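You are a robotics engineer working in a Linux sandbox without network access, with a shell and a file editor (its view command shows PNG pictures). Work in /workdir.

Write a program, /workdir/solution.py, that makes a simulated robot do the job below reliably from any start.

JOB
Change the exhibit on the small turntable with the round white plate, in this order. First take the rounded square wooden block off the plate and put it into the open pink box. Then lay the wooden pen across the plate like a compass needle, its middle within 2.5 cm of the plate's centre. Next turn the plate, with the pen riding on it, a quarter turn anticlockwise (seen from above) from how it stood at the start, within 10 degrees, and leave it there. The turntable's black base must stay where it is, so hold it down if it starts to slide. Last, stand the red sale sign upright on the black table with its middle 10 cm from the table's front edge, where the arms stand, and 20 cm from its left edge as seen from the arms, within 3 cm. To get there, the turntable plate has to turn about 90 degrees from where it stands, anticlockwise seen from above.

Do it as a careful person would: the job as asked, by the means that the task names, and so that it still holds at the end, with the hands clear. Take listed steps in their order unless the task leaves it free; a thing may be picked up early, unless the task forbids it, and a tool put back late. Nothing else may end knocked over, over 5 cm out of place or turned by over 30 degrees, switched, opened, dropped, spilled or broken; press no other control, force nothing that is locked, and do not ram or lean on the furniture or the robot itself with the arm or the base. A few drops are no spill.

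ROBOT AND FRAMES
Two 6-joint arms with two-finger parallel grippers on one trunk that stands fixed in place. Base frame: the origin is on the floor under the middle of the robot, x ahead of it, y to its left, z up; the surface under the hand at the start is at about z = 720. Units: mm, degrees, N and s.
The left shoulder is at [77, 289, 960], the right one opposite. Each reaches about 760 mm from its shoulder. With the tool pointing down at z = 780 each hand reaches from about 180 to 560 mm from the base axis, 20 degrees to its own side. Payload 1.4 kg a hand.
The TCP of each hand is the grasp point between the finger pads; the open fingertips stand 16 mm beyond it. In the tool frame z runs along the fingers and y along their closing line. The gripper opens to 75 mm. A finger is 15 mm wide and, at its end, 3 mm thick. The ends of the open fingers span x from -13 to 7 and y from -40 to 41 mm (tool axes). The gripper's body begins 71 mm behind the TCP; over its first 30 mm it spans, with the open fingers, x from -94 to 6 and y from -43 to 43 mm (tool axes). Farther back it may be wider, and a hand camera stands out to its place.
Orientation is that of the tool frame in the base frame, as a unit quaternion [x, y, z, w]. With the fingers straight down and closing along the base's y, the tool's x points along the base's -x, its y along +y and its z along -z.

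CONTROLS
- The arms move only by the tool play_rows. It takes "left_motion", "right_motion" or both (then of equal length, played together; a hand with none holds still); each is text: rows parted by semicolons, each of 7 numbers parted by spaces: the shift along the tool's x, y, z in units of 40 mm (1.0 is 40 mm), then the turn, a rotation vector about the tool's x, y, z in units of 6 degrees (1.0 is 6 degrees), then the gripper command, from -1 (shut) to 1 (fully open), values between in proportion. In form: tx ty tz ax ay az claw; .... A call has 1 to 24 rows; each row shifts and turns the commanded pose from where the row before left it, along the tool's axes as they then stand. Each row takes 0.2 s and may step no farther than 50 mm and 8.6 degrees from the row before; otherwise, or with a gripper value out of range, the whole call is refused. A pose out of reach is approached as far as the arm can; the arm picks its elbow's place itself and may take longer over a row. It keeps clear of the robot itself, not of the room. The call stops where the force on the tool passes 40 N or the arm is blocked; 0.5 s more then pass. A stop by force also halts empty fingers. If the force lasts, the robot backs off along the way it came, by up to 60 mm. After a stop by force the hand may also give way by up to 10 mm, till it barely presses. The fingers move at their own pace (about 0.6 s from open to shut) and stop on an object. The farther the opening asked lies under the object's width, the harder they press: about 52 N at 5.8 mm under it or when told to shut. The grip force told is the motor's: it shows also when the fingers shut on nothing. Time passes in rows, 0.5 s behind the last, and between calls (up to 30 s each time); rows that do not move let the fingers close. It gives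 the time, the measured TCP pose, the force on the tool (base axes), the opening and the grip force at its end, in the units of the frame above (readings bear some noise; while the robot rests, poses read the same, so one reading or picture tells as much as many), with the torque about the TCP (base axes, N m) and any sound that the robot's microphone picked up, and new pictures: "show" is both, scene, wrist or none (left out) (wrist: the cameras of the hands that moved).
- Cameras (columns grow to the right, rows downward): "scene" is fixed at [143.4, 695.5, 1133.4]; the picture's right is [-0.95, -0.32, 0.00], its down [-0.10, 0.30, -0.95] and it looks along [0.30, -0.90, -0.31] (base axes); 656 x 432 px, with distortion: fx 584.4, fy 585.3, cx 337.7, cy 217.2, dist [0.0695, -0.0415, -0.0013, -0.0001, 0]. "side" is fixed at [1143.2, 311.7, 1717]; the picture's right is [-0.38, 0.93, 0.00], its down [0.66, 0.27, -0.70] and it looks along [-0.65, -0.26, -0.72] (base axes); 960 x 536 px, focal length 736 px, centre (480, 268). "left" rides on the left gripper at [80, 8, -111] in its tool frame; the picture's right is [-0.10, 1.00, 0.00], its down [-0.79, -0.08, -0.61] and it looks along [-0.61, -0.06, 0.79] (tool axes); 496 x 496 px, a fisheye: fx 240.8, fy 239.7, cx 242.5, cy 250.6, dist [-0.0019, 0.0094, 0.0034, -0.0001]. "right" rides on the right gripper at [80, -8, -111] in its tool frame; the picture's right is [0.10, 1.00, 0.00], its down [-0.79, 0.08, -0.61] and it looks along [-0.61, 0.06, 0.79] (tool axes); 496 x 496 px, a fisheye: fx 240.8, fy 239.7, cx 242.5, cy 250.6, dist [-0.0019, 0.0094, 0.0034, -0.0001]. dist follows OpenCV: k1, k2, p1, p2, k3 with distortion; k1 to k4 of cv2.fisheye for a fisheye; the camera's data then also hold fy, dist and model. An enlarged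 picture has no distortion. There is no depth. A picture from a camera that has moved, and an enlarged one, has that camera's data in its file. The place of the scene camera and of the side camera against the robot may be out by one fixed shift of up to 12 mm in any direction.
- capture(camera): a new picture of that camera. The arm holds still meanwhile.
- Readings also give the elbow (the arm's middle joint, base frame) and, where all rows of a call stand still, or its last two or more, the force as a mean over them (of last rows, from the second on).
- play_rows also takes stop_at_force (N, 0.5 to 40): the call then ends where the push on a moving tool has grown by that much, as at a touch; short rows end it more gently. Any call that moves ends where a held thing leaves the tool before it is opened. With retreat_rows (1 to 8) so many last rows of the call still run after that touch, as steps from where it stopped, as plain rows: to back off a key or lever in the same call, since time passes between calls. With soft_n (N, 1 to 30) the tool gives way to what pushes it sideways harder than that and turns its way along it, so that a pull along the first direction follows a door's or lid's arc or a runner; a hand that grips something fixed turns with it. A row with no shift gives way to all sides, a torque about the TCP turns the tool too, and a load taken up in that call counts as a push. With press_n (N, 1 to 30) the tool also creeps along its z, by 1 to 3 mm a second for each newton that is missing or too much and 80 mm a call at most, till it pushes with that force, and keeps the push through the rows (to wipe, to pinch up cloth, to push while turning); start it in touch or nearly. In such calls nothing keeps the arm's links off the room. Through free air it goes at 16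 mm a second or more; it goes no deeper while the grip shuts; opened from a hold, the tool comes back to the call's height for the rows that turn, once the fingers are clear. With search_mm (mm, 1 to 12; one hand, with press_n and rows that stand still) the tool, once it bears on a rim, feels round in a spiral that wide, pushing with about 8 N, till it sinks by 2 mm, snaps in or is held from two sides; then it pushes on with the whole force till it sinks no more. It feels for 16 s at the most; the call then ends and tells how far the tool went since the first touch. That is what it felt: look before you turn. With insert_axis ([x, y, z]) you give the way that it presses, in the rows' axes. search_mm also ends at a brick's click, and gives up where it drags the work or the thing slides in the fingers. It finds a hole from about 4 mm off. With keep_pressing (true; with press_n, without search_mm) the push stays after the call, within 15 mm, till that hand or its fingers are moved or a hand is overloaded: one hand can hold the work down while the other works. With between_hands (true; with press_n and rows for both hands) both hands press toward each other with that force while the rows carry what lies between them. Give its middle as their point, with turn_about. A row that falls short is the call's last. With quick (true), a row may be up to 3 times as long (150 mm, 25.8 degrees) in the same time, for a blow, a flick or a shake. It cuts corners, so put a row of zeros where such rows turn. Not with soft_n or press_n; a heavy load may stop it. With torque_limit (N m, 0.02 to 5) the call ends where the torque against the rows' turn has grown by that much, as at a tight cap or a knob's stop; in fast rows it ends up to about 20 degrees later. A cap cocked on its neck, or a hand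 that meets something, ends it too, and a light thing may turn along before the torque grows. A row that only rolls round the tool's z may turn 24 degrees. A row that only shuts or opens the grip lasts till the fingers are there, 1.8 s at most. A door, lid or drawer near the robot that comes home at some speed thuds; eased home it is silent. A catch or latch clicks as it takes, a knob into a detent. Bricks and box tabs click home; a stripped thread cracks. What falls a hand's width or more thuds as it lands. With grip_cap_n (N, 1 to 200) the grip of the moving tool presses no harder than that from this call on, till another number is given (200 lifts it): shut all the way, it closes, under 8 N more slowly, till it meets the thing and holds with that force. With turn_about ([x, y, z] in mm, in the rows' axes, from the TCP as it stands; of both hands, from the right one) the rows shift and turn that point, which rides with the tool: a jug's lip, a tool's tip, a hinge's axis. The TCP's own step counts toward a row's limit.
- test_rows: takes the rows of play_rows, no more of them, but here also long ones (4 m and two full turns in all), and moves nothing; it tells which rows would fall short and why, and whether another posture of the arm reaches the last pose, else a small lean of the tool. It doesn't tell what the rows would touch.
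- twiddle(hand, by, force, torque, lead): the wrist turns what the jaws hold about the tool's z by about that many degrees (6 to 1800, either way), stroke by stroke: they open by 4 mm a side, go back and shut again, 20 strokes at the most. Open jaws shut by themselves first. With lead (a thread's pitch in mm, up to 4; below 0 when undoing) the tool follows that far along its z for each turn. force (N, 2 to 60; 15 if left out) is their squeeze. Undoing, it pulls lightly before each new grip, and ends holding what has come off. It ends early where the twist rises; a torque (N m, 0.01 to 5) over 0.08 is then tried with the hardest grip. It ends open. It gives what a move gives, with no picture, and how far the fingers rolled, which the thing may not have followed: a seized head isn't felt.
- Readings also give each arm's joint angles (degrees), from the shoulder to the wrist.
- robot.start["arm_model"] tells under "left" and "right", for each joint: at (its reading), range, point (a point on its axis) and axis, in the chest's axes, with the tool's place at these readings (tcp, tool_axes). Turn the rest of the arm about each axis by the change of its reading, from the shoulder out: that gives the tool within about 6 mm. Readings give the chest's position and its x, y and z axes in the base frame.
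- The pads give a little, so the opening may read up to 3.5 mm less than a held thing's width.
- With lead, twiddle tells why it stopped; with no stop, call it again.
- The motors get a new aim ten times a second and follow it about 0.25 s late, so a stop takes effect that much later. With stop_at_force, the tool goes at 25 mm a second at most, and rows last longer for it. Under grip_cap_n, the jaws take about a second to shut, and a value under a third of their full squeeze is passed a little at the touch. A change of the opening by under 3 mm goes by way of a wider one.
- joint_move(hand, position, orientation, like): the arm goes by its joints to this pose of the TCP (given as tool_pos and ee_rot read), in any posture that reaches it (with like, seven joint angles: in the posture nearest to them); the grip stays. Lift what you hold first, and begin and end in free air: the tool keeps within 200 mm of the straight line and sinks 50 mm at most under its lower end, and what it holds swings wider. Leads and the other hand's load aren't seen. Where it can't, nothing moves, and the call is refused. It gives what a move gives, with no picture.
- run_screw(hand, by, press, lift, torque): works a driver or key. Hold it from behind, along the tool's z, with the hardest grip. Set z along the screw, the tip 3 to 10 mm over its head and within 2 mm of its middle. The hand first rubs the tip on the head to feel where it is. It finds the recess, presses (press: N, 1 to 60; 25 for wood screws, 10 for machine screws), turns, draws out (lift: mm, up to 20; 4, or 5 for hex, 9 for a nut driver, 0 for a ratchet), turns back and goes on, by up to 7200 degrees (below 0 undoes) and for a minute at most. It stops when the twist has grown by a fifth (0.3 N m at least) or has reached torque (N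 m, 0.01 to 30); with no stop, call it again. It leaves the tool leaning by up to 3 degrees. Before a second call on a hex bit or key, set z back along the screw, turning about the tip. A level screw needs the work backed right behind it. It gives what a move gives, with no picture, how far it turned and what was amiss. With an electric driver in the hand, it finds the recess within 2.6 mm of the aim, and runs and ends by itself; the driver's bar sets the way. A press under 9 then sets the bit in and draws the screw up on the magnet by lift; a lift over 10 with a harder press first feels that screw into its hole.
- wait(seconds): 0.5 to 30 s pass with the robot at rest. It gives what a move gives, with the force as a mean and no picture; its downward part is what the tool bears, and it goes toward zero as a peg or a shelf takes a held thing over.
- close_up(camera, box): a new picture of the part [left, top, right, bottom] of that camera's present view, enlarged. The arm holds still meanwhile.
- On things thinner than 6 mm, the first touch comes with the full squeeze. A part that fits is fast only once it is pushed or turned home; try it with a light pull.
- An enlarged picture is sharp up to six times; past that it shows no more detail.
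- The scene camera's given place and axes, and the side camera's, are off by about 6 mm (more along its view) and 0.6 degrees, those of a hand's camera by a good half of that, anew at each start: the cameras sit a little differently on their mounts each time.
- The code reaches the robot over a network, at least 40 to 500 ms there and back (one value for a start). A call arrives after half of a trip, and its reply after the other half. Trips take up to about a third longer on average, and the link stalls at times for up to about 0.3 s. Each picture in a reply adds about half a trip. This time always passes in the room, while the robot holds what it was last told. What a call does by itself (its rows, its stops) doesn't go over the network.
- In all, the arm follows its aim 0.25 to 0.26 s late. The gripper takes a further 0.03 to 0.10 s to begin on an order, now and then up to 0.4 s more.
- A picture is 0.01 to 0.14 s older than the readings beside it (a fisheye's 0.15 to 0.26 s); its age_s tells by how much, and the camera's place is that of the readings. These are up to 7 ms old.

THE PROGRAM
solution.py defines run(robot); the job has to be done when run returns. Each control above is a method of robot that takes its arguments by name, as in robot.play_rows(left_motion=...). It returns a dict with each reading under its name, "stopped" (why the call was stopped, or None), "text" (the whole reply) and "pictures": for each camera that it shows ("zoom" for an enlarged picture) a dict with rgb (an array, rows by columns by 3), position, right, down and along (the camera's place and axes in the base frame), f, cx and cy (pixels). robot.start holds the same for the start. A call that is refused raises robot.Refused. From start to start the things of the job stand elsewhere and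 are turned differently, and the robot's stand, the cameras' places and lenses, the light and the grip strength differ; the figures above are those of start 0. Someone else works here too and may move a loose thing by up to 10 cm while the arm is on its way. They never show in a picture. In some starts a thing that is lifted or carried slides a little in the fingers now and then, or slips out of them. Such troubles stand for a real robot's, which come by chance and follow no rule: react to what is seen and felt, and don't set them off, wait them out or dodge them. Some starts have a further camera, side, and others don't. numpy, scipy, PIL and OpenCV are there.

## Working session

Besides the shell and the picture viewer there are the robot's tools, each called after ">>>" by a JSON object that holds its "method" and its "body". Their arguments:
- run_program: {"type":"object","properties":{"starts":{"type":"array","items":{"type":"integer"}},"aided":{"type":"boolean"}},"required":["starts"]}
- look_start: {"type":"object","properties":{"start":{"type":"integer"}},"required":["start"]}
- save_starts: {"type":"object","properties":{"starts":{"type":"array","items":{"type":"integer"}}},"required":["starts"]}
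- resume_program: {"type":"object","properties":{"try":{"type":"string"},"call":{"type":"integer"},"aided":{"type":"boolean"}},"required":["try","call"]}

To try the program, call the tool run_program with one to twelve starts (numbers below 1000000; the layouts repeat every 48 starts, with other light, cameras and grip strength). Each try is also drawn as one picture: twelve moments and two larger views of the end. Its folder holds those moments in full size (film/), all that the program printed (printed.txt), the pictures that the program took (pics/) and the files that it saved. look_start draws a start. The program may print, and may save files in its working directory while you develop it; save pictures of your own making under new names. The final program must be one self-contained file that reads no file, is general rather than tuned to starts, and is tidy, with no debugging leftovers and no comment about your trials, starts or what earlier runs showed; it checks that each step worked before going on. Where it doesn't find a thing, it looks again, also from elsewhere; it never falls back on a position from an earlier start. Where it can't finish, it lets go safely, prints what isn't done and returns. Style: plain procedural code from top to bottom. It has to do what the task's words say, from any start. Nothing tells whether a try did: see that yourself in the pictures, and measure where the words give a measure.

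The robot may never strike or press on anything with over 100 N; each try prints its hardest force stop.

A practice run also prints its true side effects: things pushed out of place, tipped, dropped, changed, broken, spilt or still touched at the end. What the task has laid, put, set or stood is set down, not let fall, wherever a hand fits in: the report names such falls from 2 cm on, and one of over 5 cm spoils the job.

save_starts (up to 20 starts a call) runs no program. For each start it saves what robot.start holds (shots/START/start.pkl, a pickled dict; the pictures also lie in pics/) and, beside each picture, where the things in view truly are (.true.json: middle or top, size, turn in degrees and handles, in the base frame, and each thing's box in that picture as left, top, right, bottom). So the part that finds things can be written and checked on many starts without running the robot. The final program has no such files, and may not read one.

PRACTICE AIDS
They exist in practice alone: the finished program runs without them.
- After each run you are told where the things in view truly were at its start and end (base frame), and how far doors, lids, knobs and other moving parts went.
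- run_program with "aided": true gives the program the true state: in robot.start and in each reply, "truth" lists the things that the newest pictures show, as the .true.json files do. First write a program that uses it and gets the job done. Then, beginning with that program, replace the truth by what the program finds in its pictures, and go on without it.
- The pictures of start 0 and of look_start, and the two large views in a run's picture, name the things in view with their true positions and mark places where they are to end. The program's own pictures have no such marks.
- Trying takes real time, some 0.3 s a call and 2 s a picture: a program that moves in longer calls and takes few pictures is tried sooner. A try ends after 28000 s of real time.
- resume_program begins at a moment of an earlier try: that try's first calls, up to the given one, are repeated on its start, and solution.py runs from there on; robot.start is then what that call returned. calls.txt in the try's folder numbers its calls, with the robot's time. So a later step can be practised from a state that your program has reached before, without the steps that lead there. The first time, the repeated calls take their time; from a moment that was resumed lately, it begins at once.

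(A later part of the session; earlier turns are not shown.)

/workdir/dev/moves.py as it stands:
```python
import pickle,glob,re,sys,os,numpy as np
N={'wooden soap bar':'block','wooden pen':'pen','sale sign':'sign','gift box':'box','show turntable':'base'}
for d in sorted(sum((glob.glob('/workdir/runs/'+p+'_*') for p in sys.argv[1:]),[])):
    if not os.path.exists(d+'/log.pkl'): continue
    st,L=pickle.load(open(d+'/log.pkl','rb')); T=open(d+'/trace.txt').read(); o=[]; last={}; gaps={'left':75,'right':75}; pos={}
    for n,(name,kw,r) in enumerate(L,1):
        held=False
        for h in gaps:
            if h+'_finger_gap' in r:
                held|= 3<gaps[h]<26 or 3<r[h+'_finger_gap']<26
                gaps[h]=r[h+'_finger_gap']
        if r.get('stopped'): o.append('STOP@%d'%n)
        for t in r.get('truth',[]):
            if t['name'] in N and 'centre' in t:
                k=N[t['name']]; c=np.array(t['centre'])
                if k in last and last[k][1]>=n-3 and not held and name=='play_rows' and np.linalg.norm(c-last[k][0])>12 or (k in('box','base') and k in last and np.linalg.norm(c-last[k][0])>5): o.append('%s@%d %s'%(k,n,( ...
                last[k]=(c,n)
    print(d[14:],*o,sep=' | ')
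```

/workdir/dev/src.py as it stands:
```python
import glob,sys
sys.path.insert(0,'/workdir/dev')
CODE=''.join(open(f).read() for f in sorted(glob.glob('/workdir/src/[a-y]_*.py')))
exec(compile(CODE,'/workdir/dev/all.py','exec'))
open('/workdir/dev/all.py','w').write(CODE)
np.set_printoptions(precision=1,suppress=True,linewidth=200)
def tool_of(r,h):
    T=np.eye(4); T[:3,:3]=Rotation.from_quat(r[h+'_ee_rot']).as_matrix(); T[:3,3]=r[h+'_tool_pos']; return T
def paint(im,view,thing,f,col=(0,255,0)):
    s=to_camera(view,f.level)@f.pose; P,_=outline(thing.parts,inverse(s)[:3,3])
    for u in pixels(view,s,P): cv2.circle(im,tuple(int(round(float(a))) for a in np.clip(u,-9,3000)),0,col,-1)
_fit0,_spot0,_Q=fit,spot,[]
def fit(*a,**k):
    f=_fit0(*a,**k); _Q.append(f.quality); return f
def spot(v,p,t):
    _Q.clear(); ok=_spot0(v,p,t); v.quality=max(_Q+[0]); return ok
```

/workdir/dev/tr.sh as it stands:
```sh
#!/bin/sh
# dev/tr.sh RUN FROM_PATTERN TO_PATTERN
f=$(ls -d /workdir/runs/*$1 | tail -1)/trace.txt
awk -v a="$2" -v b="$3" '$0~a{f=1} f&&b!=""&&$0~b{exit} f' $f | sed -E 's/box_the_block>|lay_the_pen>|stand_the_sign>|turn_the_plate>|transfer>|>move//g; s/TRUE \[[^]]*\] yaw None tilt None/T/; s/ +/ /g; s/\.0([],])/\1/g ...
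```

>>> {"method": "run_program", "body": {"starts": [113,114,115,116,117,118,119,120,121,122,123,124], "aided": true}}

```text
start 113: the program ran to its end; ended at 258 s after 164 calls; force stops 0; side effects: none; picture: runs/022_start113/film.png
truly, at the start (base frame, mm): wooden soap bar middle [430.0, -60.0, 782.0], turned -90.0 degrees; gift box top [317.0, -342.0, 724.0], turned -72.0 degrees; wooden pen middle [494.0, 130.0, 741.0], turned 0.0 degrees; show turntable top top [430.0, -50.0, 762.0], turned -90.0 degrees; turntable plate middle [430.0, -50.0, 758.0], turned to 0.0 degrees (shut 0.0, open 360.0); sale sign middle [613.0, -75.0, 805.0], turned -90.0 degrees; display table front strip top [355.0, -300.0, 720.0], turned -90.0 degrees; show turntable middle [411.0, -50.0, 736.0], turned -90.0 degrees; turntable key middle [318.0, -50.0, 745.0], slid to -0.0 (shut 0.0, open 3.0); gift box middle [317.0, -342.0, 746.0], turned -72.0 degrees; near case latch middle [683.0, -324.0, 888.0], turned to 176.0 degrees (shut 0.0, open 176.0)
truly, at the end (base frame, mm): wooden soap bar middle [316.0, -345.0, 743.0], turned -138.0 degrees; gift box top [317.0, -342.0, 724.0], turned -72.0 degrees; wooden pen middle [429.0, -52.0, 783.0], turned 46.0 degrees; show turntable top top [430.0, -50.0, 762.0], turned 0.0 degrees; turntable plate middle [430.0, -50.0, 758.0], turned to 90.0 degrees (shut 0.0, open 360.0); sale sign middle [312.0, 177.0, 805.0], turned -90.0 degrees; display table front strip top [355.0, -300.0, 720.0], turned -90.0 degrees; show turntable middle [411.0, -50.0, 736.0], turned -90.0 degrees; gift box middle [317.0, -342.0, 746.0], turned -72.0 degrees; turntable key middle [318.0, -50.0, 745.0], slid to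 -0.0 (shut 0.0, open 3.0); near case latch middle [683.0, -324.0, 888.0], turned to 176.0 degrees (shut 0.0, open 176.0); near stay arm middle [538.0, -694.0, 982.0], turned to -0.0 degrees (shut -4.0, open 175.0)
truly, parts that move: turntable plate turns from 0 (shut) to 360 (open) degrees: 0 at the start, -0.1 to 90 on the way, 90 at the end; turntable key slides from 0 (shut) to 3 (open) mm: -0 at the start, -0 to -0 on the way, -0 at the end; near case latch turns from 0 (shut) to 176 (open) degrees: 176 at the start, 176 to 176 on the way, 176 at the end; near stay arm turns from -4 (shut) to 175 (open) degrees: -0 at the start, -0 to -0 on the way, -0 at the end
setback: the right arm was stopped: stopped in row 12 (right hand): the held thing left the tool; the commanded pose is now the measured one
setback: the sign isn't at its place
done
calls 164 pictures 39 cpu 24

start 114: the program ran to its end; ended at 246 s after 142 calls; force stops 0; side effects: none; picture: runs/022_start114/film.png
truly, at the start (base frame, mm): wooden soap bar middle [430.0, -110.0, 782.0], turned -90.0 degrees; gift box top [332.0, -276.0, 724.0], turned -171.0 degrees; wooden pen middle [483.0, 169.0, 741.0], turned 0.0 degrees; show turntable top top [430.0, -100.0, 762.0], turned -90.0 degrees; turntable plate middle [430.0, -100.0, 758.0], turned to 0.0 degrees (shut 0.0, open 360.0); sale sign middle [638.0, 51.0, 805.0], turned -90.0 degrees; display table front strip top [355.0, -350.0, 720.0], turned -90.0 degrees; show turntable middle [411.0, -100.0, 736.0], turned -90.0 degrees; turntable key middle [318.0, -100.0, 745.0], slid to -0.0 (shut 0.0, open 3.0); gift box middle [332.0, -276.0, 746.0], turned -171.0 degrees; near case latch middle [683.0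, -374.0, 888.0], turned to 176.0 degrees (shut 0.0, open 176.0)
truly, at the end (base frame, mm): wooden soap bar middle [332.0, -276.0, 743.0], turned -179.0 degrees; gift box top [332.0, -276.0, 724.0], turned -171.0 degrees; wooden pen middle [432.0, -96.0, 770.0], turned 52.0 degrees; show turntable top top [430.0, -100.0, 762.0], turned 0.0 degrees; turntable plate middle [430.0, -100.0, 758.0], turned to 90.3 degrees (shut 0.0, open 360.0); sale sign middle [313.0, 125.0, 805.0], turned -92.0 degrees; display table front strip top [355.0, -350.0, 720.0], turned -90.0 degrees; show turntable middle [411.0, -100.0, 736.0], turned -90.0 degrees; gift box middle [332.0, -276.0, 746.0], turned -171.0 degrees; turntable key middle [318.0, -100.0, 745.0], slid to -0.0 (shut 0.0, open 3.0); near case latch middle [683.0, -374.0, 888.0], turned to 176.0 degrees (shut 0.0, open 176.0)
truly, parts that move: turntable plate turns from 0 (shut) to 360 (open) degrees: 0 at the start, -10.3 to 91 on the way, 90.3 at the end; turntable key slides from 0 (shut) to 3 (open) mm: -0 at the start, -0 to -0 on the way, -0 at the end; near case latch turns from 0 (shut) to 176 (open) degrees: 176 at the start, 176 to 176 on the way, 176 at the end
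setback: the fingers missed the pen
no print match
no print match
no print match
done
calls 142 pictures 34 cpu 25

start 115: the program ran to its end; ended at 200 s after 138 calls; force stops 0; side effects: none; picture: runs/022_start115/film.png
truly, at the start (base frame, mm): wooden soap bar middle [430.0, -10.0, 782.0], turned -90.0 degrees; gift box top [439.0, -303.0, 724.0], turned -92.0 degrees; wooden pen middle [412.0, 140.0, 741.0], turned 0.0 degrees; show turntable top top [430.0, 0.0, 762.0], turned -90.0 degrees; turntable plate middle [430.0, 0.0, 758.0], turned to 0.0 degrees (shut 0.0, open 360.0); sale sign middle [569.0, 215.0, 805.0], turned -90.0 degrees; display table front strip top [355.0, -250.0, 720.0], turned -90.0 degrees; show turntable middle [411.0, 0.0, 736.0], turned -90.0 degrees; turntable key middle [318.0, 0.0, 745.0], slid to -0.0 (shut 0.0, open 3.0); gift box middle [439.0, -303.0, 746.0], turned -92.0 degrees; near case latch middle [683.0, -274.0, 888.0], turned to 176.0 degrees (shut 0.0, open 176.0)
truly, at the end (base frame, mm): wooden soap bar middle [436.0, -303.0, 743.0], turned -180.0 degrees; gift box top [439.0, -303.0, 724.0], turned -92.0 degrees; wooden pen middle [427.0, -3.0, 783.0], turned 39.0 degrees; show turntable top top [430.0, 0.0, 762.0], turned 0.0 degrees; turntable plate middle [430.0, 0.0, 758.0], turned to 90.0 degrees (shut 0.0, open 360.0); sale sign middle [314.0, 227.0, 805.0], turned -89.0 degrees; display table front strip top [355.0, -250.0, 720.0], turned -90.0 degrees; show turntable middle [411.0, 0.0, 736.0], turned -90.0 degrees; gift box middle [439.0, -303.0, 746.0], turned -92.0 degrees; near case latch middle [683.0, -274.0, 888.0], turned to 176.0 degrees (shut 0.0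, open 176.0); turntable key middle [318.0, 0.0, 745.0], slid to -0.0 (shut 0.0, open 3.0); near stay arm middle [538.0, -644.0, 982.0], turned to -0.0 degrees (shut -4.0, open 175.0); wooden perfume bottle middle [656.0, -604.0, 928.0], turned 92.0 degrees; large wooden spanner middle [737.0, -468.0, 931.0], turned 1.0 degrees
truly, parts that move: turntable plate turns from 0 (shut) to 360 (open) degrees: 0 at the start, -0.8 to 90 on the way, 90 at the end; turntable key slides from 0 (shut) to 3 (open) mm: -0 at the start, -0 to -0 on the way, -0 at the end; near case latch turns from 0 (shut) to 176 (open) degrees: 176 at the start, 176 to 176 on the way, 176 at the end; near stay arm turns from -4 (shut) to 175 (open) degrees: -0 at the start, -0 to -0 on the way, -0 at the end
done
calls 138 pictures 36 cpu 23

start 116: the program ran to its end; ended at 246 s after 144 calls; force stops 0; side effects: soap on the floor; soap was dropped, not set down; picture: runs/022_start116/film.png
truly, at the start (base frame, mm): wooden soap bar middle [480.0, -110.0, 782.0], turned -90.0 degrees; gift box top [454.0, -396.0, 724.0], turned -62.0 degrees; wooden pen middle [402.0, 202.0, 741.0], turned 0.0 degrees; show turntable top top [480.0, -100.0, 762.0], turned -90.0 degrees; turntable plate middle [480.0, -100.0, 758.0], turned to 0.0 degrees (shut 0.0, open 360.0); sale sign middle [592.0, 112.0, 805.0], turned -90.0 degrees; display table front strip top [405.0, -350.0, 720.0], turned -90.0 degrees; show turntable middle [461.0, -100.0, 736.0], turned -90.0 degrees; turntable key middle [368.0, -100.0, 745.0], slid to -0.0 (shut 0.0, open 3.0); gift box middle [454.0, -396.0, 746.0], turned -62.0 degrees
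truly, at the end (base frame, mm): wooden soap bar middle [517.0, 593.0, 19.0], turned -40.0 degrees; gift box top [454.0, -396.0, 724.0], turned -62.0 degrees; wooden pen middle [402.0, 202.0, 741.0], turned 0.0 degrees; show turntable top top [480.0, -100.0, 762.0], turned -86.0 degrees; turntable plate middle [480.0, -100.0, 758.0], turned to 4.1 degrees (shut 0.0, open 360.0); sale sign middle [592.0, 112.0, 805.0], turned -90.0 degrees; display table front strip top [405.0, -350.0, 720.0], turned -90.0 degrees; show turntable middle [461.0, -100.0, 736.0], turned -90.0 degrees; gift box middle [454.0, -396.0, 746.0], turned -62.0 degrees; turntable key middle [368.0, -100.0, 745.0], slid to -0.0 (shut 0.0, open 3.0); near case latch middle [733.0, -374.0, 888.0], turned to 176.0 degrees (shut 0.0, open 176.0)
truly, parts that move: turntable plate turns from 0 (shut) to 360 (open) degrees: 0 at the start, 0 to 5.2 on the way, 4.1 at the end; turntable key slides from 0 (shut) to 3 (open) mm: -0 at the start, -0 to -0 on the way, -0 at the end; near case latch turns from 0 (shut) to 176 (open) degrees: 176 at the start, 176 to 176 on the way, 176 at the end; near stay arm turns from -4 (shut) to 175 (open) degrees: -0 at the start, -0 to -0 on the way, -0 at the end
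setback: the arm has no clear way to the place for the block
setback: the arm has no clear way to the place for the block
setback: the block isn't to be seen, or not within reach
setback: the block isn't to be seen, or not within reach
setback: the block isn't to be seen, or not within reach
not done: box the block, lay the pen, turn the plate, stand the sign, check the exhibit
calls 144 pictures 51 cpu 23

start 117: the program ran to its end; ended at 234 s after 160 calls; force stops 0; side effects: none; picture: runs/022_start117/film.png
truly, at the start (base frame, mm): wooden soap bar middle [480.0, -10.0, 782.0], turned -90.0 degrees; gift box top [432.0, -315.0, 724.0], turned 83.0 degrees; wooden pen middle [516.0, 245.0, 741.0], turned 0.0 degrees; show turntable top top [480.0, 0.0, 762.0], turned -90.0 degrees; turntable plate middle [480.0, 0.0, 758.0], turned to 0.0 degrees (shut 0.0, open 360.0); sale sign middle [753.0, 179.0, 805.0], turned -90.0 degrees; display table front strip top [405.0, -250.0, 720.0], turned -90.0 degrees; show turntable middle [461.0, 0.0, 736.0], turned -90.0 degrees; turntable key middle [368.0, 0.0, 745.0], slid to -0.0 (shut 0.0, open 3.0); gift box middle [432.0, -315.0, 746.0], turned 83.0 degrees
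truly, at the end (base frame, mm): wooden soap bar middle [428.0, -317.0, 743.0], turned -180.0 degrees; gift box top [432.0, -315.0, 724.0], turned 83.0 degrees; wooden pen middle [482.0, 0.0, 783.0], turned 48.0 degrees; show turntable top top [480.0, 0.0, 762.0], turned -1.0 degrees; turntable plate middle [480.0, 0.0, 758.0], turned to 88.5 degrees (shut 0.0, open 360.0); sale sign middle [364.0, 224.0, 805.0], turned -90.0 degrees; display table front strip top [405.0, -250.0, 720.0], turned -90.0 degrees; show turntable middle [461.0, 0.0, 736.0], turned -90.0 degrees; gift box middle [432.0, -315.0, 746.0], turned 83.0 degrees; turntable key middle [368.0, 0.0, 745.0], slid to -0.0 (shut 0.0, open 3.0); near case latch middle [733.0, -274.0, 888.0], turned to 176.0 degrees (shut 0.0, open 176.0); near stay arm middle [588.0, -644.0, 982.0], turned to -0.0 degrees (shut -4.0, open 175.0)
truly, parts that move: turntable plate turns from 0 (shut) to 360 (open) degrees: 0 at the start, -4.9 to 88.5 on the way, 88.5 at the end; turntable key slides from 0 (shut) to 3 (open) mm: -0 at the start, -0 to -0 on the way, -0 at the end; near case latch turns from 0 (shut) to 176 (open) degrees: 176 at the start, 176 to 176 on the way, 176 at the end; near stay arm turns from -4 (shut) to 175 (open) degrees: -0 at the start, -0 to -0 on the way, -0 at the end
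setback: the sign isn't at its place
done
calls 160 pictures 40 cpu 23

start 118: the program ran to its end; ended at 212 s after 138 calls; force stops 0; side effects: none; picture: runs/022_start118/film.png
truly, at the start (base frame, mm): wooden soap bar middle [430.0, -110.0, 782.0], turned -90.0 degrees; gift box top [293.0, -330.0, 724.0], turned -59.0 degrees; wooden pen middle [403.0, 183.0, 741.0], turned 0.0 degrees; show turntable top top [430.0, -100.0, 762.0], turned -90.0 degrees; turntable plate middle [430.0, -100.0, 758.0], turned to 0.0 degrees (shut 0.0, open 360.0); sale sign middle [642.0, -142.0, 805.0], turned -90.0 degrees; display table front strip top [355.0, -350.0, 720.0], turned -90.0 degrees; show turntable middle [411.0, -100.0, 736.0], turned -90.0 degrees; gift box middle [293.0, -330.0, 746.0], turned -59.0 degrees; turntable key middle [318.0, -100.0, 745.0], slid to -0.0 (shut 0.0, open 3.0); near case latch middle [683.0, -374.0, 888.0], turned to 176.0 degrees (shut 0.0, open 176.0); wooden screwdriver middle [726.0, -495.0, 925.0], turned 180.0 degrees; large wooden spanner middle [737.0, -568.0, 931.0], turned 1.0 degrees
truly, at the end (base frame, mm): wooden soap bar middle [294.0, -331.0, 743.0], turned -122.0 degrees; gift box top [293.0, -330.0, 724.0], turned -59.0 degrees; wooden pen middle [427.0, -95.0, 770.0], turned 32.0 degrees; show turntable top top [430.0, -100.0, 762.0], turned 0.0 degrees; turntable plate middle [430.0, -100.0, 758.0], turned to 90.5 degrees (shut 0.0, open 360.0); sale sign middle [311.0, 121.0, 805.0], turned -88.0 degrees; display table front strip top [355.0, -350.0, 720.0], turned -90.0 degrees; show turntable middle [411.0, -100.0, 736.0], turned -90.0 degrees; gift box middle [293.0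, -330.0, 746.0], turned -59.0 degrees; turntable key middle [318.0, -100.0, 745.0], slid to -0.0 (shut 0.0, open 3.0); near case latch middle [683.0, -374.0, 888.0], turned to 176.0 degrees (shut 0.0, open 176.0)
truly, parts that move: turntable plate turns from 0 (shut) to 360 (open) degrees: 0 at the start, -2.5 to 90.5 on the way, 90.5 at the end; turntable key slides from 0 (shut) to 3 (open) mm: -0 at the start, -0 to -0 on the way, -0 at the end; near case latch turns from 0 (shut) to 176 (open) degrees: 176 at the start, 176 to 176 on the way, 176 at the end
setback: the fingers missed the pen
done
calls 138 pictures 34 cpu 25

start 119: the program ran to its end; ended at 188 s after 136 calls; force stops 0; side effects: none; picture: runs/022_start119/film.png
truly, at the start (base frame, mm): wooden soap bar middle [480.0, -60.0, 782.0], turned -90.0 degrees; gift box top [421.0, -379.0, 724.0], turned 34.0 degrees; wooden pen middle [491.0, 106.0, 741.0], turned 0.0 degrees; show turntable top top [480.0, -50.0, 762.0], turned -90.0 degrees; turntable plate middle [480.0, -50.0, 758.0], turned to 0.0 degrees (shut 0.0, open 360.0); sale sign middle [643.0, 128.0, 805.0], turned -90.0 degrees; display table front strip top [405.0, -300.0, 720.0], turned -90.0 degrees; show turntable middle [461.0, -50.0, 736.0], turned -90.0 degrees; turntable key middle [368.0, -50.0, 745.0], slid to -0.0 (shut 0.0, open 3.0); gift box middle [421.0, -379.0, 746.0], turned 34.0 degrees; near case latch middle [733.0, -324.0, 888.0], turned to 176.0 degrees (shut 0.0, open 176.0)
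truly, at the end (base frame, mm): wooden soap bar middle [418.0, -380.0, 743.0], turned 173.0 degrees; gift box top [421.0, -379.0, 724.0], turned 34.0 degrees; wooden pen middle [477.0, -52.0, 783.0], turned 49.0 degrees; show turntable top top [480.0, -50.0, 762.0], turned 0.0 degrees; turntable plate middle [480.0, -50.0, 758.0], turned to 90.1 degrees (shut 0.0, open 360.0); sale sign middle [361.0, 171.0, 805.0], turned -88.0 degrees; display table front strip top [405.0, -300.0, 720.0], turned -90.0 degrees; show turntable middle [461.0, -50.0, 736.0], turned -90.0 degrees; gift box middle [421.0, -379.0, 746.0], turned 34.0 degrees; turntable key middle [368.0, -50.0, 745.0], slid to -0.0 (shut 0.0, open 3.0); near case latch middle [733.0, -324.0, 888.0], turned to 176.0 degrees (shut 0.0, open 176.0)
truly, parts that move: turntable plate turns from 0 (shut) to 360 (open) degrees: 0 at the start, -3.3 to 90.1 on the way, 90.1 at the end; turntable key slides from 0 (shut) to 3 (open) mm: -0 at the start, -0 to -0 on the way, -0 at the end; near case latch turns from 0 (shut) to 176 (open) degrees: 176 at the start, 176 to 176 on the way, 176 at the end; near stay arm turns from -4 (shut) to 175 (open) degrees: -0 at the start, -0 to -0 on the way, -0 at the end
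done
calls 136 pictures 33 cpu 18

start 120: the program ran to its end; ended at 243 s after 155 calls; force stops 0; side effects: none; picture: runs/022_start120/film.png
truly, at the start (base frame, mm): wooden soap bar middle [480.0, -60.0, 782.0], turned -90.0 degrees; gift box top [469.0, -330.0, 724.0], turned -95.0 degrees; wooden pen middle [501.0, 107.0, 741.0], turned 0.0 degrees; show turntable top top [480.0, -50.0, 762.0], turned -90.0 degrees; turntable plate middle [480.0, -50.0, 758.0], turned to 0.0 degrees (shut 0.0, open 360.0); sale sign middle [714.0, 182.0, 805.0], turned -90.0 degrees; display table front strip top [405.0, -300.0, 720.0], turned -90.0 degrees; show turntable middle [461.0, -50.0, 736.0], turned -90.0 degrees; turntable key middle [368.0, -50.0, 745.0], slid to -0.0 (shut 0.0, open 3.0); gift box middle [469.0, -330.0, 746.0], turned -95.0 degrees
truly, at the end (base frame, mm): wooden soap bar middle [469.0, -334.0, 743.0], turned 176.0 degrees; gift box top [469.0, -330.0, 724.0], turned -95.0 degrees; wooden pen middle [478.0, -49.0, 783.0], turned 39.0 degrees; show turntable top top [480.0, -50.0, 762.0], turned 1.0 degrees; turntable plate middle [480.0, -50.0, 758.0], turned to 90.7 degrees (shut 0.0, open 360.0); sale sign middle [354.0, 179.0, 805.0], turned -98.0 degrees; display table front strip top [405.0, -300.0, 720.0], turned -90.0 degrees; show turntable middle [461.0, -50.0, 736.0], turned -90.0 degrees; gift box middle [469.0, -330.0, 746.0], turned -95.0 degrees; turntable key middle [368.0, -50.0, 745.0], slid to -0.0 (shut 0.0, open 3.0); near case latch middle [733.0, -324.0, 888.0], turned to 176.0 degrees (shut 0.0, open 176.0)
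truly, parts that move: turntable plate turns from 0 (shut) to 360 (open) degrees: 0 at the start, -6.3 to 90.7 on the way, 90.7 at the end; turntable key slides from 0 (shut) to 3 (open) mm: -0 at the start, -0 to -0 on the way, -0 at the end; near case latch turns from 0 (shut) to 176 (open) degrees: 176 at the start, 176 to 176 on the way, 176 at the end; near stay arm turns from -4 (shut) to 175 (open) degrees: -0 at the start, -0 to -0 on the way, -0 at the end
setback: the sign isn't at its place
done
calls 155 pictures 39 cpu 22

start 121: the program ran to its end; ended at 222 s after 145 calls; force stops 0; side effects: none; picture: runs/022_start121/film.png
truly, at the start (base frame, mm): wooden soap bar middle [480.0, -110.0, 782.0], turned -90.0 degrees; gift box top [422.0, -349.0, 724.0], turned 12.0 degrees; wooden pen middle [428.0, 61.0, 741.0], turned 0.0 degrees; show turntable top top [480.0, -100.0, 762.0], turned -90.0 degrees; turntable plate middle [480.0, -100.0, 758.0], turned to 0.0 degrees (shut 0.0, open 360.0); sale sign middle [646.0, 127.0, 805.0], turned -90.0 degrees; display table front strip top [405.0, -350.0, 720.0], turned -90.0 degrees; show turntable middle [461.0, -100.0, 736.0], turned -90.0 degrees; gift box middle [422.0, -349.0, 746.0], turned 12.0 degrees; turntable key middle [368.0, -100.0, 745.0], slid to -0.0 (shut 0.0, open 3.0); near case latch middle [733.0, -374.0, 888.0], turned to 176.0 degrees (shut 0.0, open 176.0)
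truly, at the end (base frame, mm): wooden soap bar middle [420.0, -350.0, 743.0], turned 175.0 degrees; gift box top [422.0, -349.0, 724.0], turned 12.0 degrees; wooden pen middle [479.0, -101.0, 783.0], turned 46.0 degrees; show turntable top top [480.0, -100.0, 762.0], turned -1.0 degrees; turntable plate middle [480.0, -100.0, 758.0], turned to 89.4 degrees (shut 0.0, open 360.0); sale sign middle [357.0, 120.0, 805.0], turned -90.0 degrees; display table front strip top [405.0, -350.0, 720.0], turned -90.0 degrees; show turntable middle [461.0, -100.0, 736.0], turned -90.0 degrees; gift box middle [422.0, -349.0, 746.0], turned 12.0 degrees; turntable key middle [368.0, -100.0, 745.0], slid to -0.0 (shut 0.0, open 3.0); near case latch middle [733.0, -374.0, 888.0], turned to 176.0 degrees (shut 0.0, open 176.0)
truly, parts that move: turntable plate turns from 0 (shut) to 360 (open) degrees: 0 at the start, -4.3 to 90.4 on the way, 89.4 at the end; turntable key slides from 0 (shut) to 3 (open) mm: -0 at the start, -0 to -0 on the way, -0 at the end; near case latch turns from 0 (shut) to 176 (open) degrees: 176 at the start, 176 to 176 on the way, 176 at the end
done
calls 145 pictures 37 cpu 21

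start 122: the program ran to its end; ended at 264 s after 175 calls; force stops 0; side effects: none; picture: runs/022_start122/film.png
truly, at the start (base frame, mm): wooden soap bar middle [430.0, -110.0, 782.0], turned -90.0 degrees; gift box top [333.0, -340.0, 724.0], turned 159.0 degrees; wooden pen middle [316.0, 102.0, 741.0], turned 0.0 degrees; show turntable top top [430.0, -100.0, 762.0], turned -90.0 degrees; turntable plate middle [430.0, -100.0, 758.0], turned to 0.0 degrees (shut 0.0, open 360.0); sale sign middle [641.0, -66.0, 805.0], turned -90.0 degrees; display table front strip top [355.0, -350.0, 720.0], turned -90.0 degrees; show turntable middle [411.0, -100.0, 736.0], turned -90.0 degrees; turntable key middle [318.0, -100.0, 745.0], slid to -0.0 (shut 0.0, open 3.0); gift box middle [333.0, -340.0, 746.0], turned 159.0 degrees; near case latch middle [683.0, -374.0, 888.0], turned to 176.0 degrees (shut 0.0, open 176.0)
truly, at the end (base frame, mm): wooden soap bar middle [330.0, -342.0, 743.0], turned 172.0 degrees; gift box top [333.0, -340.0, 724.0], turned 159.0 degrees; wooden pen middle [434.0, -104.0, 770.0], turned -125.0 degrees; show turntable top top [430.0, -100.0, 762.0], turned 0.0 degrees; turntable plate middle [430.0, -100.0, 758.0], turned to 90.0 degrees (shut 0.0, open 360.0); sale sign middle [310.0, 112.0, 805.0], turned -89.0 degrees; display table front strip top [355.0, -350.0, 720.0], turned -90.0 degrees; show turntable middle [411.0, -100.0, 736.0], turned -90.0 degrees; gift box middle [333.0, -340.0, 746.0], turned 159.0 degrees; turntable key middle [318.0, -100.0, 745.0], slid to -0.0 (shut 0.0, open 3.0); near case latch middle [683.0, -374.0, 888.0], turned to 176.0 degrees (shut 0.0, open 176.0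)
truly, parts that move: turntable plate turns from 0 (shut) to 360 (open) degrees: 0 at the start, -21.8 to 90 on the way, 90 at the end; turntable key slides from 0 (shut) to 3 (open) mm: -0 at the start, -0 to -0 on the way, -0 at the end; near case latch turns from 0 (shut) to 176 (open) degrees: 176 at the start, 176 to 176 on the way, 176 at the end
setback: the fingers missed the block
setback: the pen isn't in the middle of the plate
done
calls 175 pictures 40 cpu 27

start 123: the program ran to its end; ended at 200 s after 122 calls; force stops 0; side effects: none; picture: runs/022_start123/film.png
truly, at the start (base frame, mm): wooden soap bar middle [430.0, -110.0, 782.0], turned -90.0 degrees; gift box top [384.0, -413.0, 724.0], turned 11.0 degrees; wooden pen middle [335.0, 159.0, 741.0], turned 0.0 degrees; show turntable top top [430.0, -100.0, 762.0], turned -90.0 degrees; turntable plate middle [430.0, -100.0, 758.0], turned to 0.0 degrees (shut 0.0, open 360.0); sale sign middle [596.0, 77.0, 805.0], turned -90.0 degrees; display table front strip top [355.0, -350.0, 720.0], turned -90.0 degrees; show turntable middle [411.0, -100.0, 736.0], turned -90.0 degrees; turntable key middle [318.0, -100.0, 745.0], slid to -0.0 (shut 0.0, open 3.0); gift box middle [384.0, -413.0, 746.0], turned 11.0 degrees; near case latch middle [683.0, -374.0, 888.0], turned to 176.0 degrees (shut 0.0, open 176.0)
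truly, at the end (base frame, mm): wooden soap bar middle [382.0, -414.0, 743.0], turned 171.0 degrees; gift box top [385.0, -413.0, 724.0], turned 11.0 degrees; wooden pen middle [431.0, -102.0, 783.0], turned 46.0 degrees; show turntable top top [430.0, -100.0, 762.0], turned 0.0 degrees; turntable plate middle [430.0, -100.0, 758.0], turned to 89.9 degrees (shut 0.0, open 360.0); sale sign middle [315.0, 121.0, 805.0], turned -90.0 degrees; display table front strip top [355.0, -350.0, 720.0], turned -90.0 degrees; show turntable middle [411.0, -100.0, 736.0], turned -90.0 degrees; gift box middle [385.0, -413.0, 746.0], turned 11.0 degrees; turntable key middle [318.0, -100.0, 745.0], slid to -0.0 (shut 0.0, open 3.0); near case latch middle [683.0, -374.0, 888.0], turned to 176.0 degrees (shut 0.0, open 176.0)
truly, parts that move: turntable plate turns from 0 (shut) to 360 (open) degrees: 0 at the start, -8.7 to 90 on the way, 89.9 at the end; turntable key slides from 0 (shut) to 3 (open) mm: -0 at the start, -0 to -0 on the way, -0 at the end; near case latch turns from 0 (shut) to 176 (open) degrees: 176 at the start, 176 to 176 on the way, 176 at the end; near stay arm turns from -4 (shut) to 175 (open) degrees: -0 at the start, -0 to -0 on the way, -0 at the end
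done
calls 122 pictures 31 cpu 18

start 124: the program ran to its end; ended at 187 s after 126 calls; force stops 0; side effects: none; picture: runs/022_start124/film.png
truly, at the start (base frame, mm): wooden soap bar middle [430.0, -60.0, 782.0], turned -90.0 degrees; gift box top [377.0, -385.0, 724.0], turned -157.0 degrees; wooden pen middle [351.0, 219.0, 741.0], turned 0.0 degrees; show turntable top top [430.0, -50.0, 762.0], turned -90.0 degrees; turntable plate middle [430.0, -50.0, 758.0], turned to 0.0 degrees (shut 0.0, open 360.0); sale sign middle [677.0, 73.0, 805.0], turned -90.0 degrees; display table front strip top [355.0, -300.0, 720.0], turned -90.0 degrees; show turntable middle [411.0, -50.0, 736.0], turned -90.0 degrees; turntable key middle [318.0, -50.0, 745.0], slid to -0.0 (shut 0.0, open 3.0); gift box middle [377.0, -385.0, 746.0], turned -157.0 degrees; near case latch middle [683.0, -324.0, 888.0], turned to 176.0 degrees (shut 0.0, open 176.0)
truly, at the end (base frame, mm): wooden soap bar middle [371.0, -386.0, 743.0], turned 171.0 degrees; gift box top [377.0, -385.0, 724.0], turned -157.0 degrees; wooden pen middle [428.0, -51.0, 783.0], turned 39.0 degrees; show turntable top top [430.0, -50.0, 762.0], turned -1.0 degrees; turntable plate middle [430.0, -50.0, 758.0], turned to 88.7 degrees (shut 0.0, open 360.0); sale sign middle [317.0, 182.0, 805.0], turned -90.0 degrees; display table front strip top [355.0, -300.0, 720.0], turned -90.0 degrees; show turntable middle [411.0, -50.0, 736.0], turned -90.0 degrees; gift box middle [377.0, -385.0, 746.0], turned -157.0 degrees; turntable key middle [318.0, -50.0, 745.0], slid to -0.0 (shut 0.0, open 3.0); near case latch middle [683.0, -324.0, 888.0], turned to 176.0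 degrees (shut 0.0, open 176.0); near stay arm middle [538.0, -694.0, 982.0], turned to -0.0 degrees (shut -4.0, open 175.0)
truly, parts that move: turntable plate turns from 0 (shut) to 360 (open) degrees: 0 at the start, -6.2 to 88.9 on the way, 88.7 at the end; turntable key slides from 0 (shut) to 3 (open) mm: -0 at the start, -0 to -0 on the way, -0 at the end; near case latch turns from 0 (shut) to 176 (open) degrees: 176 at the start, 176 to 176 on the way, 176 at the end; near stay arm turns from -4 (shut) to 175 (open) degrees: -0 at the start, -0 to -0 on the way, -0 at the end
done
calls 126 pictures 32 cpu 17
```

```bash
cd /workdir && python3 dev/moves.py '022'; dev/tr.sh 022_start116 'LOOK box_the_block' 'block isn' | cut -c1-300 | head -60
```

```text
022_start113 | STOP@23
022_start114 | pen@42 [-40  87 -13]
022_start115 | block@14 [  4 -30   0]
022_start116
022_start117
022_start118 | pen@39 [-34 -58 -13]
022_start119
022_start120
022_start121
022_start122 | block@18 [ 3 57  0]
022_start123
022_start124
13 L; plate q1.00 at [ 479.3 -111.5 762. ] T 0.0; block q0.80 at [ 485.7 -116.5 762. ] yaw 90 tilt 0 TRUE [480, -110, 782] yaw -90.0 tilt 0 ; level [-7.5 -4.1 3.5]
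14-15 r pick_up>advance 14 [ 486 -138 872] y90 p35 err [-0.5 0.4 -0.1] 0.3 gap 75.0 F [-4 0 -1]
16 L; plate q0.92 at [ 481. -107.7 762. ] T 0.0; block q0.89 at [ 480.5 -110.7 762. ] yaw 89 tilt 0 TRUE [480, -110, 782] yaw -90.0 tilt 0 ; level [-10.4 -5.2 1.4]
17-17 r pick_up 1 [ 480 -117 826] y89 p35 err [ 0.1 0.4 -0.5] 0.4 gap 37.7 F [0 0 2]
18-18 r pick_up 1 [ 480 -117 801] y89 p35 err [-0.2 0.1 1.1] 0.2 gap 37.7 F [ 0 -1 1]
20-21 r pick_up 1 [ 480 -117 837] y89 p35 err [-0.1 0.2 -0.5] 0.2 gap 6.0 F [ 1 0 -2]
22 L; held q0.82/0.96 [ 480.4 -110.7 798.7] yaw 89 tilt 2 change [-0.3 -0.1 2.2 0.1 2.5 -0.3] TRUE ([480, -110, 815], -90, 0); plate q0.88 at [ 480.8 -107. 762. ] T -0.0; box q0.76 at [657. 585.5 720. ] yaw 75 tilt 0 TRUE [454, -396, 746] yaw -62.0 tilt 0 ; level [-13.5 -5.6 1.2]
## setback: the arm has no clear way to the place for the block
23-23 r clear_hands>let_go>lower 1 [ 480 -117 828] y89 p34 err [-0.2 0. -0.5] 0.4 gap 6.0 F [1 0 1]
24-24 r clear_hands>let_go>lower 1 [ 480 -117 822] y89 p34 err [2.3 0. 3.7] 0.5 gap 6.0 F [-3 0 0]
25-25 r clear_hands>let_go>lower 1 [ 480 -117 821] y89 p34 err [-1.6 0.6 -0.4] 0.5 gap 6.0 F [4 1 0]
26-26 r clear_hands>let_go>lower 1 [ 480 -117 816] y89 p34 err [-0.6 -0.8 -0.2] 0.2 gap 6.0 F [0 0 1]
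27-27 r clear_hands>let_go>lower 1 [ 480 -117 811] y89 p34 err [0.2 0.3 0.4] 0.2 gap 6.0 F [ 0 -1 1]
28-28 r clear_hands>let_go>lower 1 [ 480 -117 806] y89 p34 err [-0.2 -0.1 -0.5] 0.3 gap 6.0 F [0 0 2]
29-29 r clear_hands>let_go>lower 1 [ 480 -117 800] y89 p34 err [-1. -0.5 -0.6] 0.3 gap 6.0 F [1 0 0]
30-30 r clear_hands>let_go>lower 1 [ 480 -117 795] y89 p34 err [ 1.7 -0.1 3.6] 0.6 gap 6.0 F [-2 0 2]
31-31 r clear_hands>let_go>lower 1 [ 480 -117 793] y89 p34 err [1.3 2.3 4.5] 0.4 gap 6.0 F [-2 -2 3]
33-33 r clear_hands>let_go 1 [ 481 -121 875] y89 p35 err [-1.2 1.8 -6.4] 1.1 gap 36.1 F [ 0 2 -2]
34-34 r clear_hands>park>travel 1 [ 320 -310 980] y0 p15 err [ 0.8 -2.1 -0.3] 0.9 gap 36.1 F [ 0 1 -2]
35 L; plate q0.99 at [ 479.5 -112.7 762. ] T 5.2; block q0.76 at [ 486.6 -115.1 762. ] yaw 92 tilt 0 TRUE [482, -107, 782] yaw -90.0 tilt 0 ; level [-11.1 -3.6 3.5]
36-36 l pick_up>advance 23 [486 -88 868] y-88 p45 err [ 0.6 -0.3 -0.5] 0.4 gap 75.0 F [-5 4 0]
37 L; plate q0.85 at [ 480.7 -108.1 762. ] T 5.2; block q0.87 at [ 481.4 -123.2 762. ] yaw 88 tilt 0 TRUE [482, -107, 782] yaw -90.0 tilt 0 ; level [-5.2 2.7 1.3]
38-38 l pick_up 1 [ 482 -114 825] y-92 p45 err [ 0. 0.6 -0.5] 0.5 gap 51.1 F [-5 4 1]
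39-39 l pick_up 1 [ 482 -114 800] y-92 p45 err [-0.5 -0.1 -0.1] 0.2 gap 51.1 F [1 0 2]
41-41 l pick_up 1 [ 481 -114 834] y-92 p45 err [-0.1 -0.2 -0.8] 0.3 gap 6.2 F [-1 0 -2]
42 L; held q0.66/0.92 [ 481.6 -122.9 798.8] yaw 88 tilt 2 change [ 0.4 -0.5 2.7 -0.3 -2.1 -0.3] TRUE ([482, -107, 815], -91, 0); plate q0.91 at [ 480. -111.9 762. ] T 4.1; box q0.00 NOT FOUND TRUE [454, -396, 746] yaw -62.0 tilt 0 ; level [-8.9 2.2 1.5]
43-45 l carry>advance 31 [563 450 832] y-7 p47 err [-1.3 -0.3 -2.2] 0.6 gap 6.0 F [-3 -2 -3]
46 L; held q0.53/0.94 [574.5 448.7 791. ] yaw 173 tilt 3 change [-3.6 0.8 -5. -0.4 3.6 0. ] TRUE ([563, 444, 813], -6, 6); plate q0.00 NOT FOUND T 4.1; box q0.81 at [ 842.8 -475.2 720. ] yaw 118 tilt 0 TRUE [454, -396, 746] yaw -62.0 tilt 0 ; level [-9. 2.3 1.2]
## setback: the arm has no clear way to the place for the block
47-47 l clear_hands>let_go>lower 1 [561 450 825] y-7 p47 err [2.7 1.1 5.4] 1.1 gap 6.0 F [1 0 2]
48-48 l clear_hands>let_go>lower 1 [561 450 825] y-7 p47 err [-3. -1.1 -3.5] 0.8 gap 6.0 F [-2 0 1]
49-49 l clear_hands>let_go>lower 1 [561 450 817] y-7 p47 err [-1.3 -0.1 -1.1] 0.5 gap 6.0 F [-1 -1 1]
50-50 l clear_hands>let_go>lower 1 [561 450 811] y-7 p47 err [ 2.1 -1.2 1.3] 0.6 gap 6.0 F [-4 0 1]
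51-51 l clear_hands>let_go>lower 1 [561 450 807] y-7 p47 err [-1.7 -0.2 -1.4] 0.4 gap 6.0 F [ 0 0 -1]
52-52 l clear_hands>let_go>lower 1 [561 450 800] y-7 p47 err [0.9 0.7 0.7] 0.4 gap 6.0 F [-4 0 1]
53-53 l clear_hands>let_go>lower 1 [561 450 796] y-7 p47 err [0.3 1.7 1.9] 0.4 gap 6.0 F [0 0 2]
54-54 l clear_hands>let_go>lower 1 [561 450 793] y-7 p47 err [-0.5 -0.9 -0.9] 0.3 gap 6.0 F [0 0 1]
55-55 l clear_hands>let_go>lower 1 [561 450 787] y-7 p47 err [-1.4 0.1 -1.7] 0.5 gap 6.0 F [-1 0 2]
56-56 l clear_hands>let_go>lower 1 [561 450 780] y-7 p47 err [ 0.9 -0.3 0.9] 0.2 gap 6.0 F [ 0 -1 2]
57-57 l clear_hands>let_go>lower 1 [561 450 776] y-7 p47 err [0.8 1.8 0.8] 0.3 gap 6.0 F [ 0 -1 1]
58-58 l clear_hands>let_go>lower 1 [561 450 772] y-7 p47 err [ 0.2 -0.8 0. ] 0.3 gap 6.0 F [0 0 1]
59-59 l clear_hands>let_go>lower 1 [561 450 767] y-7 p47 err [ 0.8 0.6 -0.5] 0.4 gap 6.0 F [-2 -2 1]
60-60 l clear_hands>let_go>lower 1 [561 450 762] y-7 p47 err [ 0.4 -0.4 0.3] 0.3 gap 6.0 F [-2 0 3]
61-61 l clear_hands>let_go>lower 1 [561 450 757] y-7 p47 err [-2.2 -0.5 -1.3] 0.5 gap 6.0 F [-3 -2 2]
62-62 l clear_hands>let_go>lower 1 [561 450 751] y-7 p47 err [2.2 0. 1.7] 0.2 gap 6.0 F [-3 -1 2]
63-63 l clear_hands>let_go>lower 1 [561 450 747] y-7 p47 err [-0.1 0.8 0. ] 0.3 gap 6.0 F [-1 -1 1]
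65-65 l clear_hands>let_go 1 [555 452 825] y-7 p47 err [ 1.5 -0.3 0.7] 0.4 gap 36.1 F [-1 0 -2]
66-66 l clear_hands>park>travel 1 [320 310 980] y0 p15 err [-0.5 -0.3 1. ] 0.2 gap 36.1 F [ 0 0 -3]
67 L; plate q1.00 at [ 478.9 -112. 762. ] T 4.1; block q0.46 NOT FOUND TRUE [517, 593, 19] yaw -40.0 tilt 0 ; level [-11. -3.6 3.8]
68-68 r find>locate>travel 1 [ 340 -260 950] y0 p8 err [ 2.1 -0.6 0.7] 0.4 gap 36.1 F [-4 0 -1]
69 L; plate q0.96 at [ 477.4 -105.2 762. ] T 4.1; block q0.49 NOT FOUND TRUE [517, 593, 19] yaw -40.0 tilt 0 ; level [-10.9 -3.9 3.3]
70-70 r find>locate>travel 1 [ 380 -370 980] y0 p12 err [-1.4 0.3 -1.1] 0.6 gap 36.1 F [-4 3 -2]
71 L; plate q0.84 at [ 483.1 -114.6 762. ] T 4.1; block q0.60 NOT FOUND TRUE [517, 593, 19] yaw -40.0 tilt 0 ; level [-9.8 -3.1 4. ]
72-72 r find>locate>travel 1 [ 350 -140 960] y25 p12 err [-2.4 0.4 0. ] 0.3 gap 36.1 F [-3 -2 0]
73 L; plate q0.74 NOT FOUND T 4.1; block q0.53 NOT FOUND TRUE [517, 593, 19] yaw -40.0 tilt 0 ; level [-9.8 -3.1 4. ]
74-74 r find>locate>travel 1 [ 420 -250 985] y-10 p30 err [ 0.6 -0.7 0.8] 0.2 gap 36.1 F [3 1 2]
75 L; plate q0.84 at [ 475.1 -102.6 762. ] T 4.1; block q0.50 NOT FOUND TRUE [517, 593, 19] yaw -40.0 tilt 0 ; level [-12.6 -4.4 3.2]
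76-76 r find>locate>travel 1 [ 290 -340 950] y-20 p3 err [-0.5 1.8 1.2] 0.3 gap 36.1 F [1 1 0]
77 L; plate q0.99 at [ 484.1 -115.8 762. ] T 4.1; block q0.62 NOT FOUND TRUE [517, 593, 19] yaw -40.0 tilt 0 ; level [-9.6 -2.9 3.8]
78-78 r find>take_over>park>travel 1 [ 320 -310 980] y0 p15 err [ 0.8 -0.9 -0.1] 0.1 gap 36.1 F [ 0 -2 -2]
```

```bash
cd /workdir && cat dev/rl.py; python3 dev/rl.py 022_start116 2 22 42 46; cat dev/score.py
```

```text
exec(open('/workdir/dev/src.py').read())
import pickle,glob
NAMES={'wooden soap bar':'block','gift box':'box','wooden pen':'pen','turntable plate':'plate','sale sign':'sign'}
def runlog(run):
    d=run if run.startswith('/') else sorted(glob.glob('/workdir/runs/*'+run))[-1]
    st,L=pickle.load(open(d+'/log.pkl','rb')); last=st; out={}
    for n,(name,kw,r) in enumerate(L,1):
        if 'left_tool_pos' in r: last=r
        if name in('capture','close_up'):
            h=kw['camera']; p=list(r['pictures'].values())[0]
            tr={NAMES[t['name']]:t for t in r.get('truth',[]) if t['name'] in NAMES and 'centre' in t}
            out[n]=SimpleNamespace(pic=p,hand=h,tool=tool_of(last,h),gap=last[h+'_finger_gap'],truth=tr,zoom=name=='close_up')
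    return out
def vw(e,level=(-3,0,0)): return new_view(e.pic,e.tool,e.gap,level)
def sheet(ims,cols=3,size=496,name='/workdir/dev/o.png'):
    ims=[cv2.resize(i,(size,size*i.shape[0]//i.shape[1]),interpolation=cv2.INTER_AREA) for i in ims]; H=max(i.shape[0] for i in ims)
    ims=[np.vstack([i,np.zeros((H-i.shape[0],size,3),np.uint8)]) for i in ims]
    while len(ims)%cols: ims.append(ims[0]*0)
    cv2.imwrite(name,np.vstack([np.hstack(ims[i:i+cols]) for i in range(0,len(ims),cols)]))
def bgr(e,tag=''):
    im=e.pic['rgb'][:,:,::-1].copy(); cv2.putText(im,str(tag),(5,22),0,0.7,(0,255,255),2); return im
if __name__=='__main__' and sys.argv[0].endswith('rl.py'):
    E=runlog(sys.argv[1]); sheet([bgr(E[int(n)],n) for n in sys.argv[2:]])
import pickle,glob,re,sys,os,numpy as np
for d in sorted(sum((glob.glob('/workdir/runs/'+p+'_*') for p in sys.argv[1:]),[])):
    if not os.path.exists(d+'/log.pkl'): continue
    st,L=pickle.load(open(d+'/log.pkl','rb')); T=open(d+'/trace.txt').read()
    pc=np.array([t for t in st['truth'] if t['name']=='turntable plate'][0]['centre'][:2]); o=[]
    for m in re.finditer(r'(\d+) LOOK (\S+)\n((?:    .*\n)*)',T):
        for l in m.group(3).split('\n'):
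            k=re.match(r'    (\w+) q(\S+) at (\[.*?\])(?:.*TRUE (\[.*?\]))?',l)
            if k:
                p=np.array([float(x) for x in re.findall(r'-?[\d.]+',k.group(3))])[:2]
                t=pc+[-220,420] if k.group(1)=='table' else pc if k.group(1)=='plate' else np.array(eval(k.group(4)))[:2] if k.group(4) else p
                if np.linalg.norm(p-t)>32: o.append('%s@%s q%s off%.0f'%(k.group(1),m.group(1),k.group(2),np.linalg.norm(p-t)))
            k=re.match(r'    (\w+) q(\S+) NOT',l)
            if k and k.group(1)!='plate' and not(m.group(2)=='survey' and k.group(1)=='sign'): o.append('no %s@%s q%s'%(k.group(1),m.group(1),k.group(2)))
    N={'wooden soap bar':'block','wooden pen':'pen','sale sign':'sign'}; falls=[]
    for m in re.finditer(r'(\d+)-(\d+) [lr] (\w+)>.*set_down>lower>move.*\n(?=\d+-\d+ [lr] \S*set_down>move)',T):
        n=int(m.group(2)); nm={'box_the_block':'block','lay_the_pen':'pen','stand_the_sign':'sign'}.get(m.group(3),'pen')
        z=[[t['centre'][2] for t in L[k-1][2].get('truth',[]) if N.get(t['name'])==nm and 'centre' in t] for k in (n,n+2)]
        if all(z): falls.append('%s%.0f'%(nm[0],z[0][0]-z[1][0]))
    print(d[14:],' '.join(falls),*o,sep=' | ')
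```

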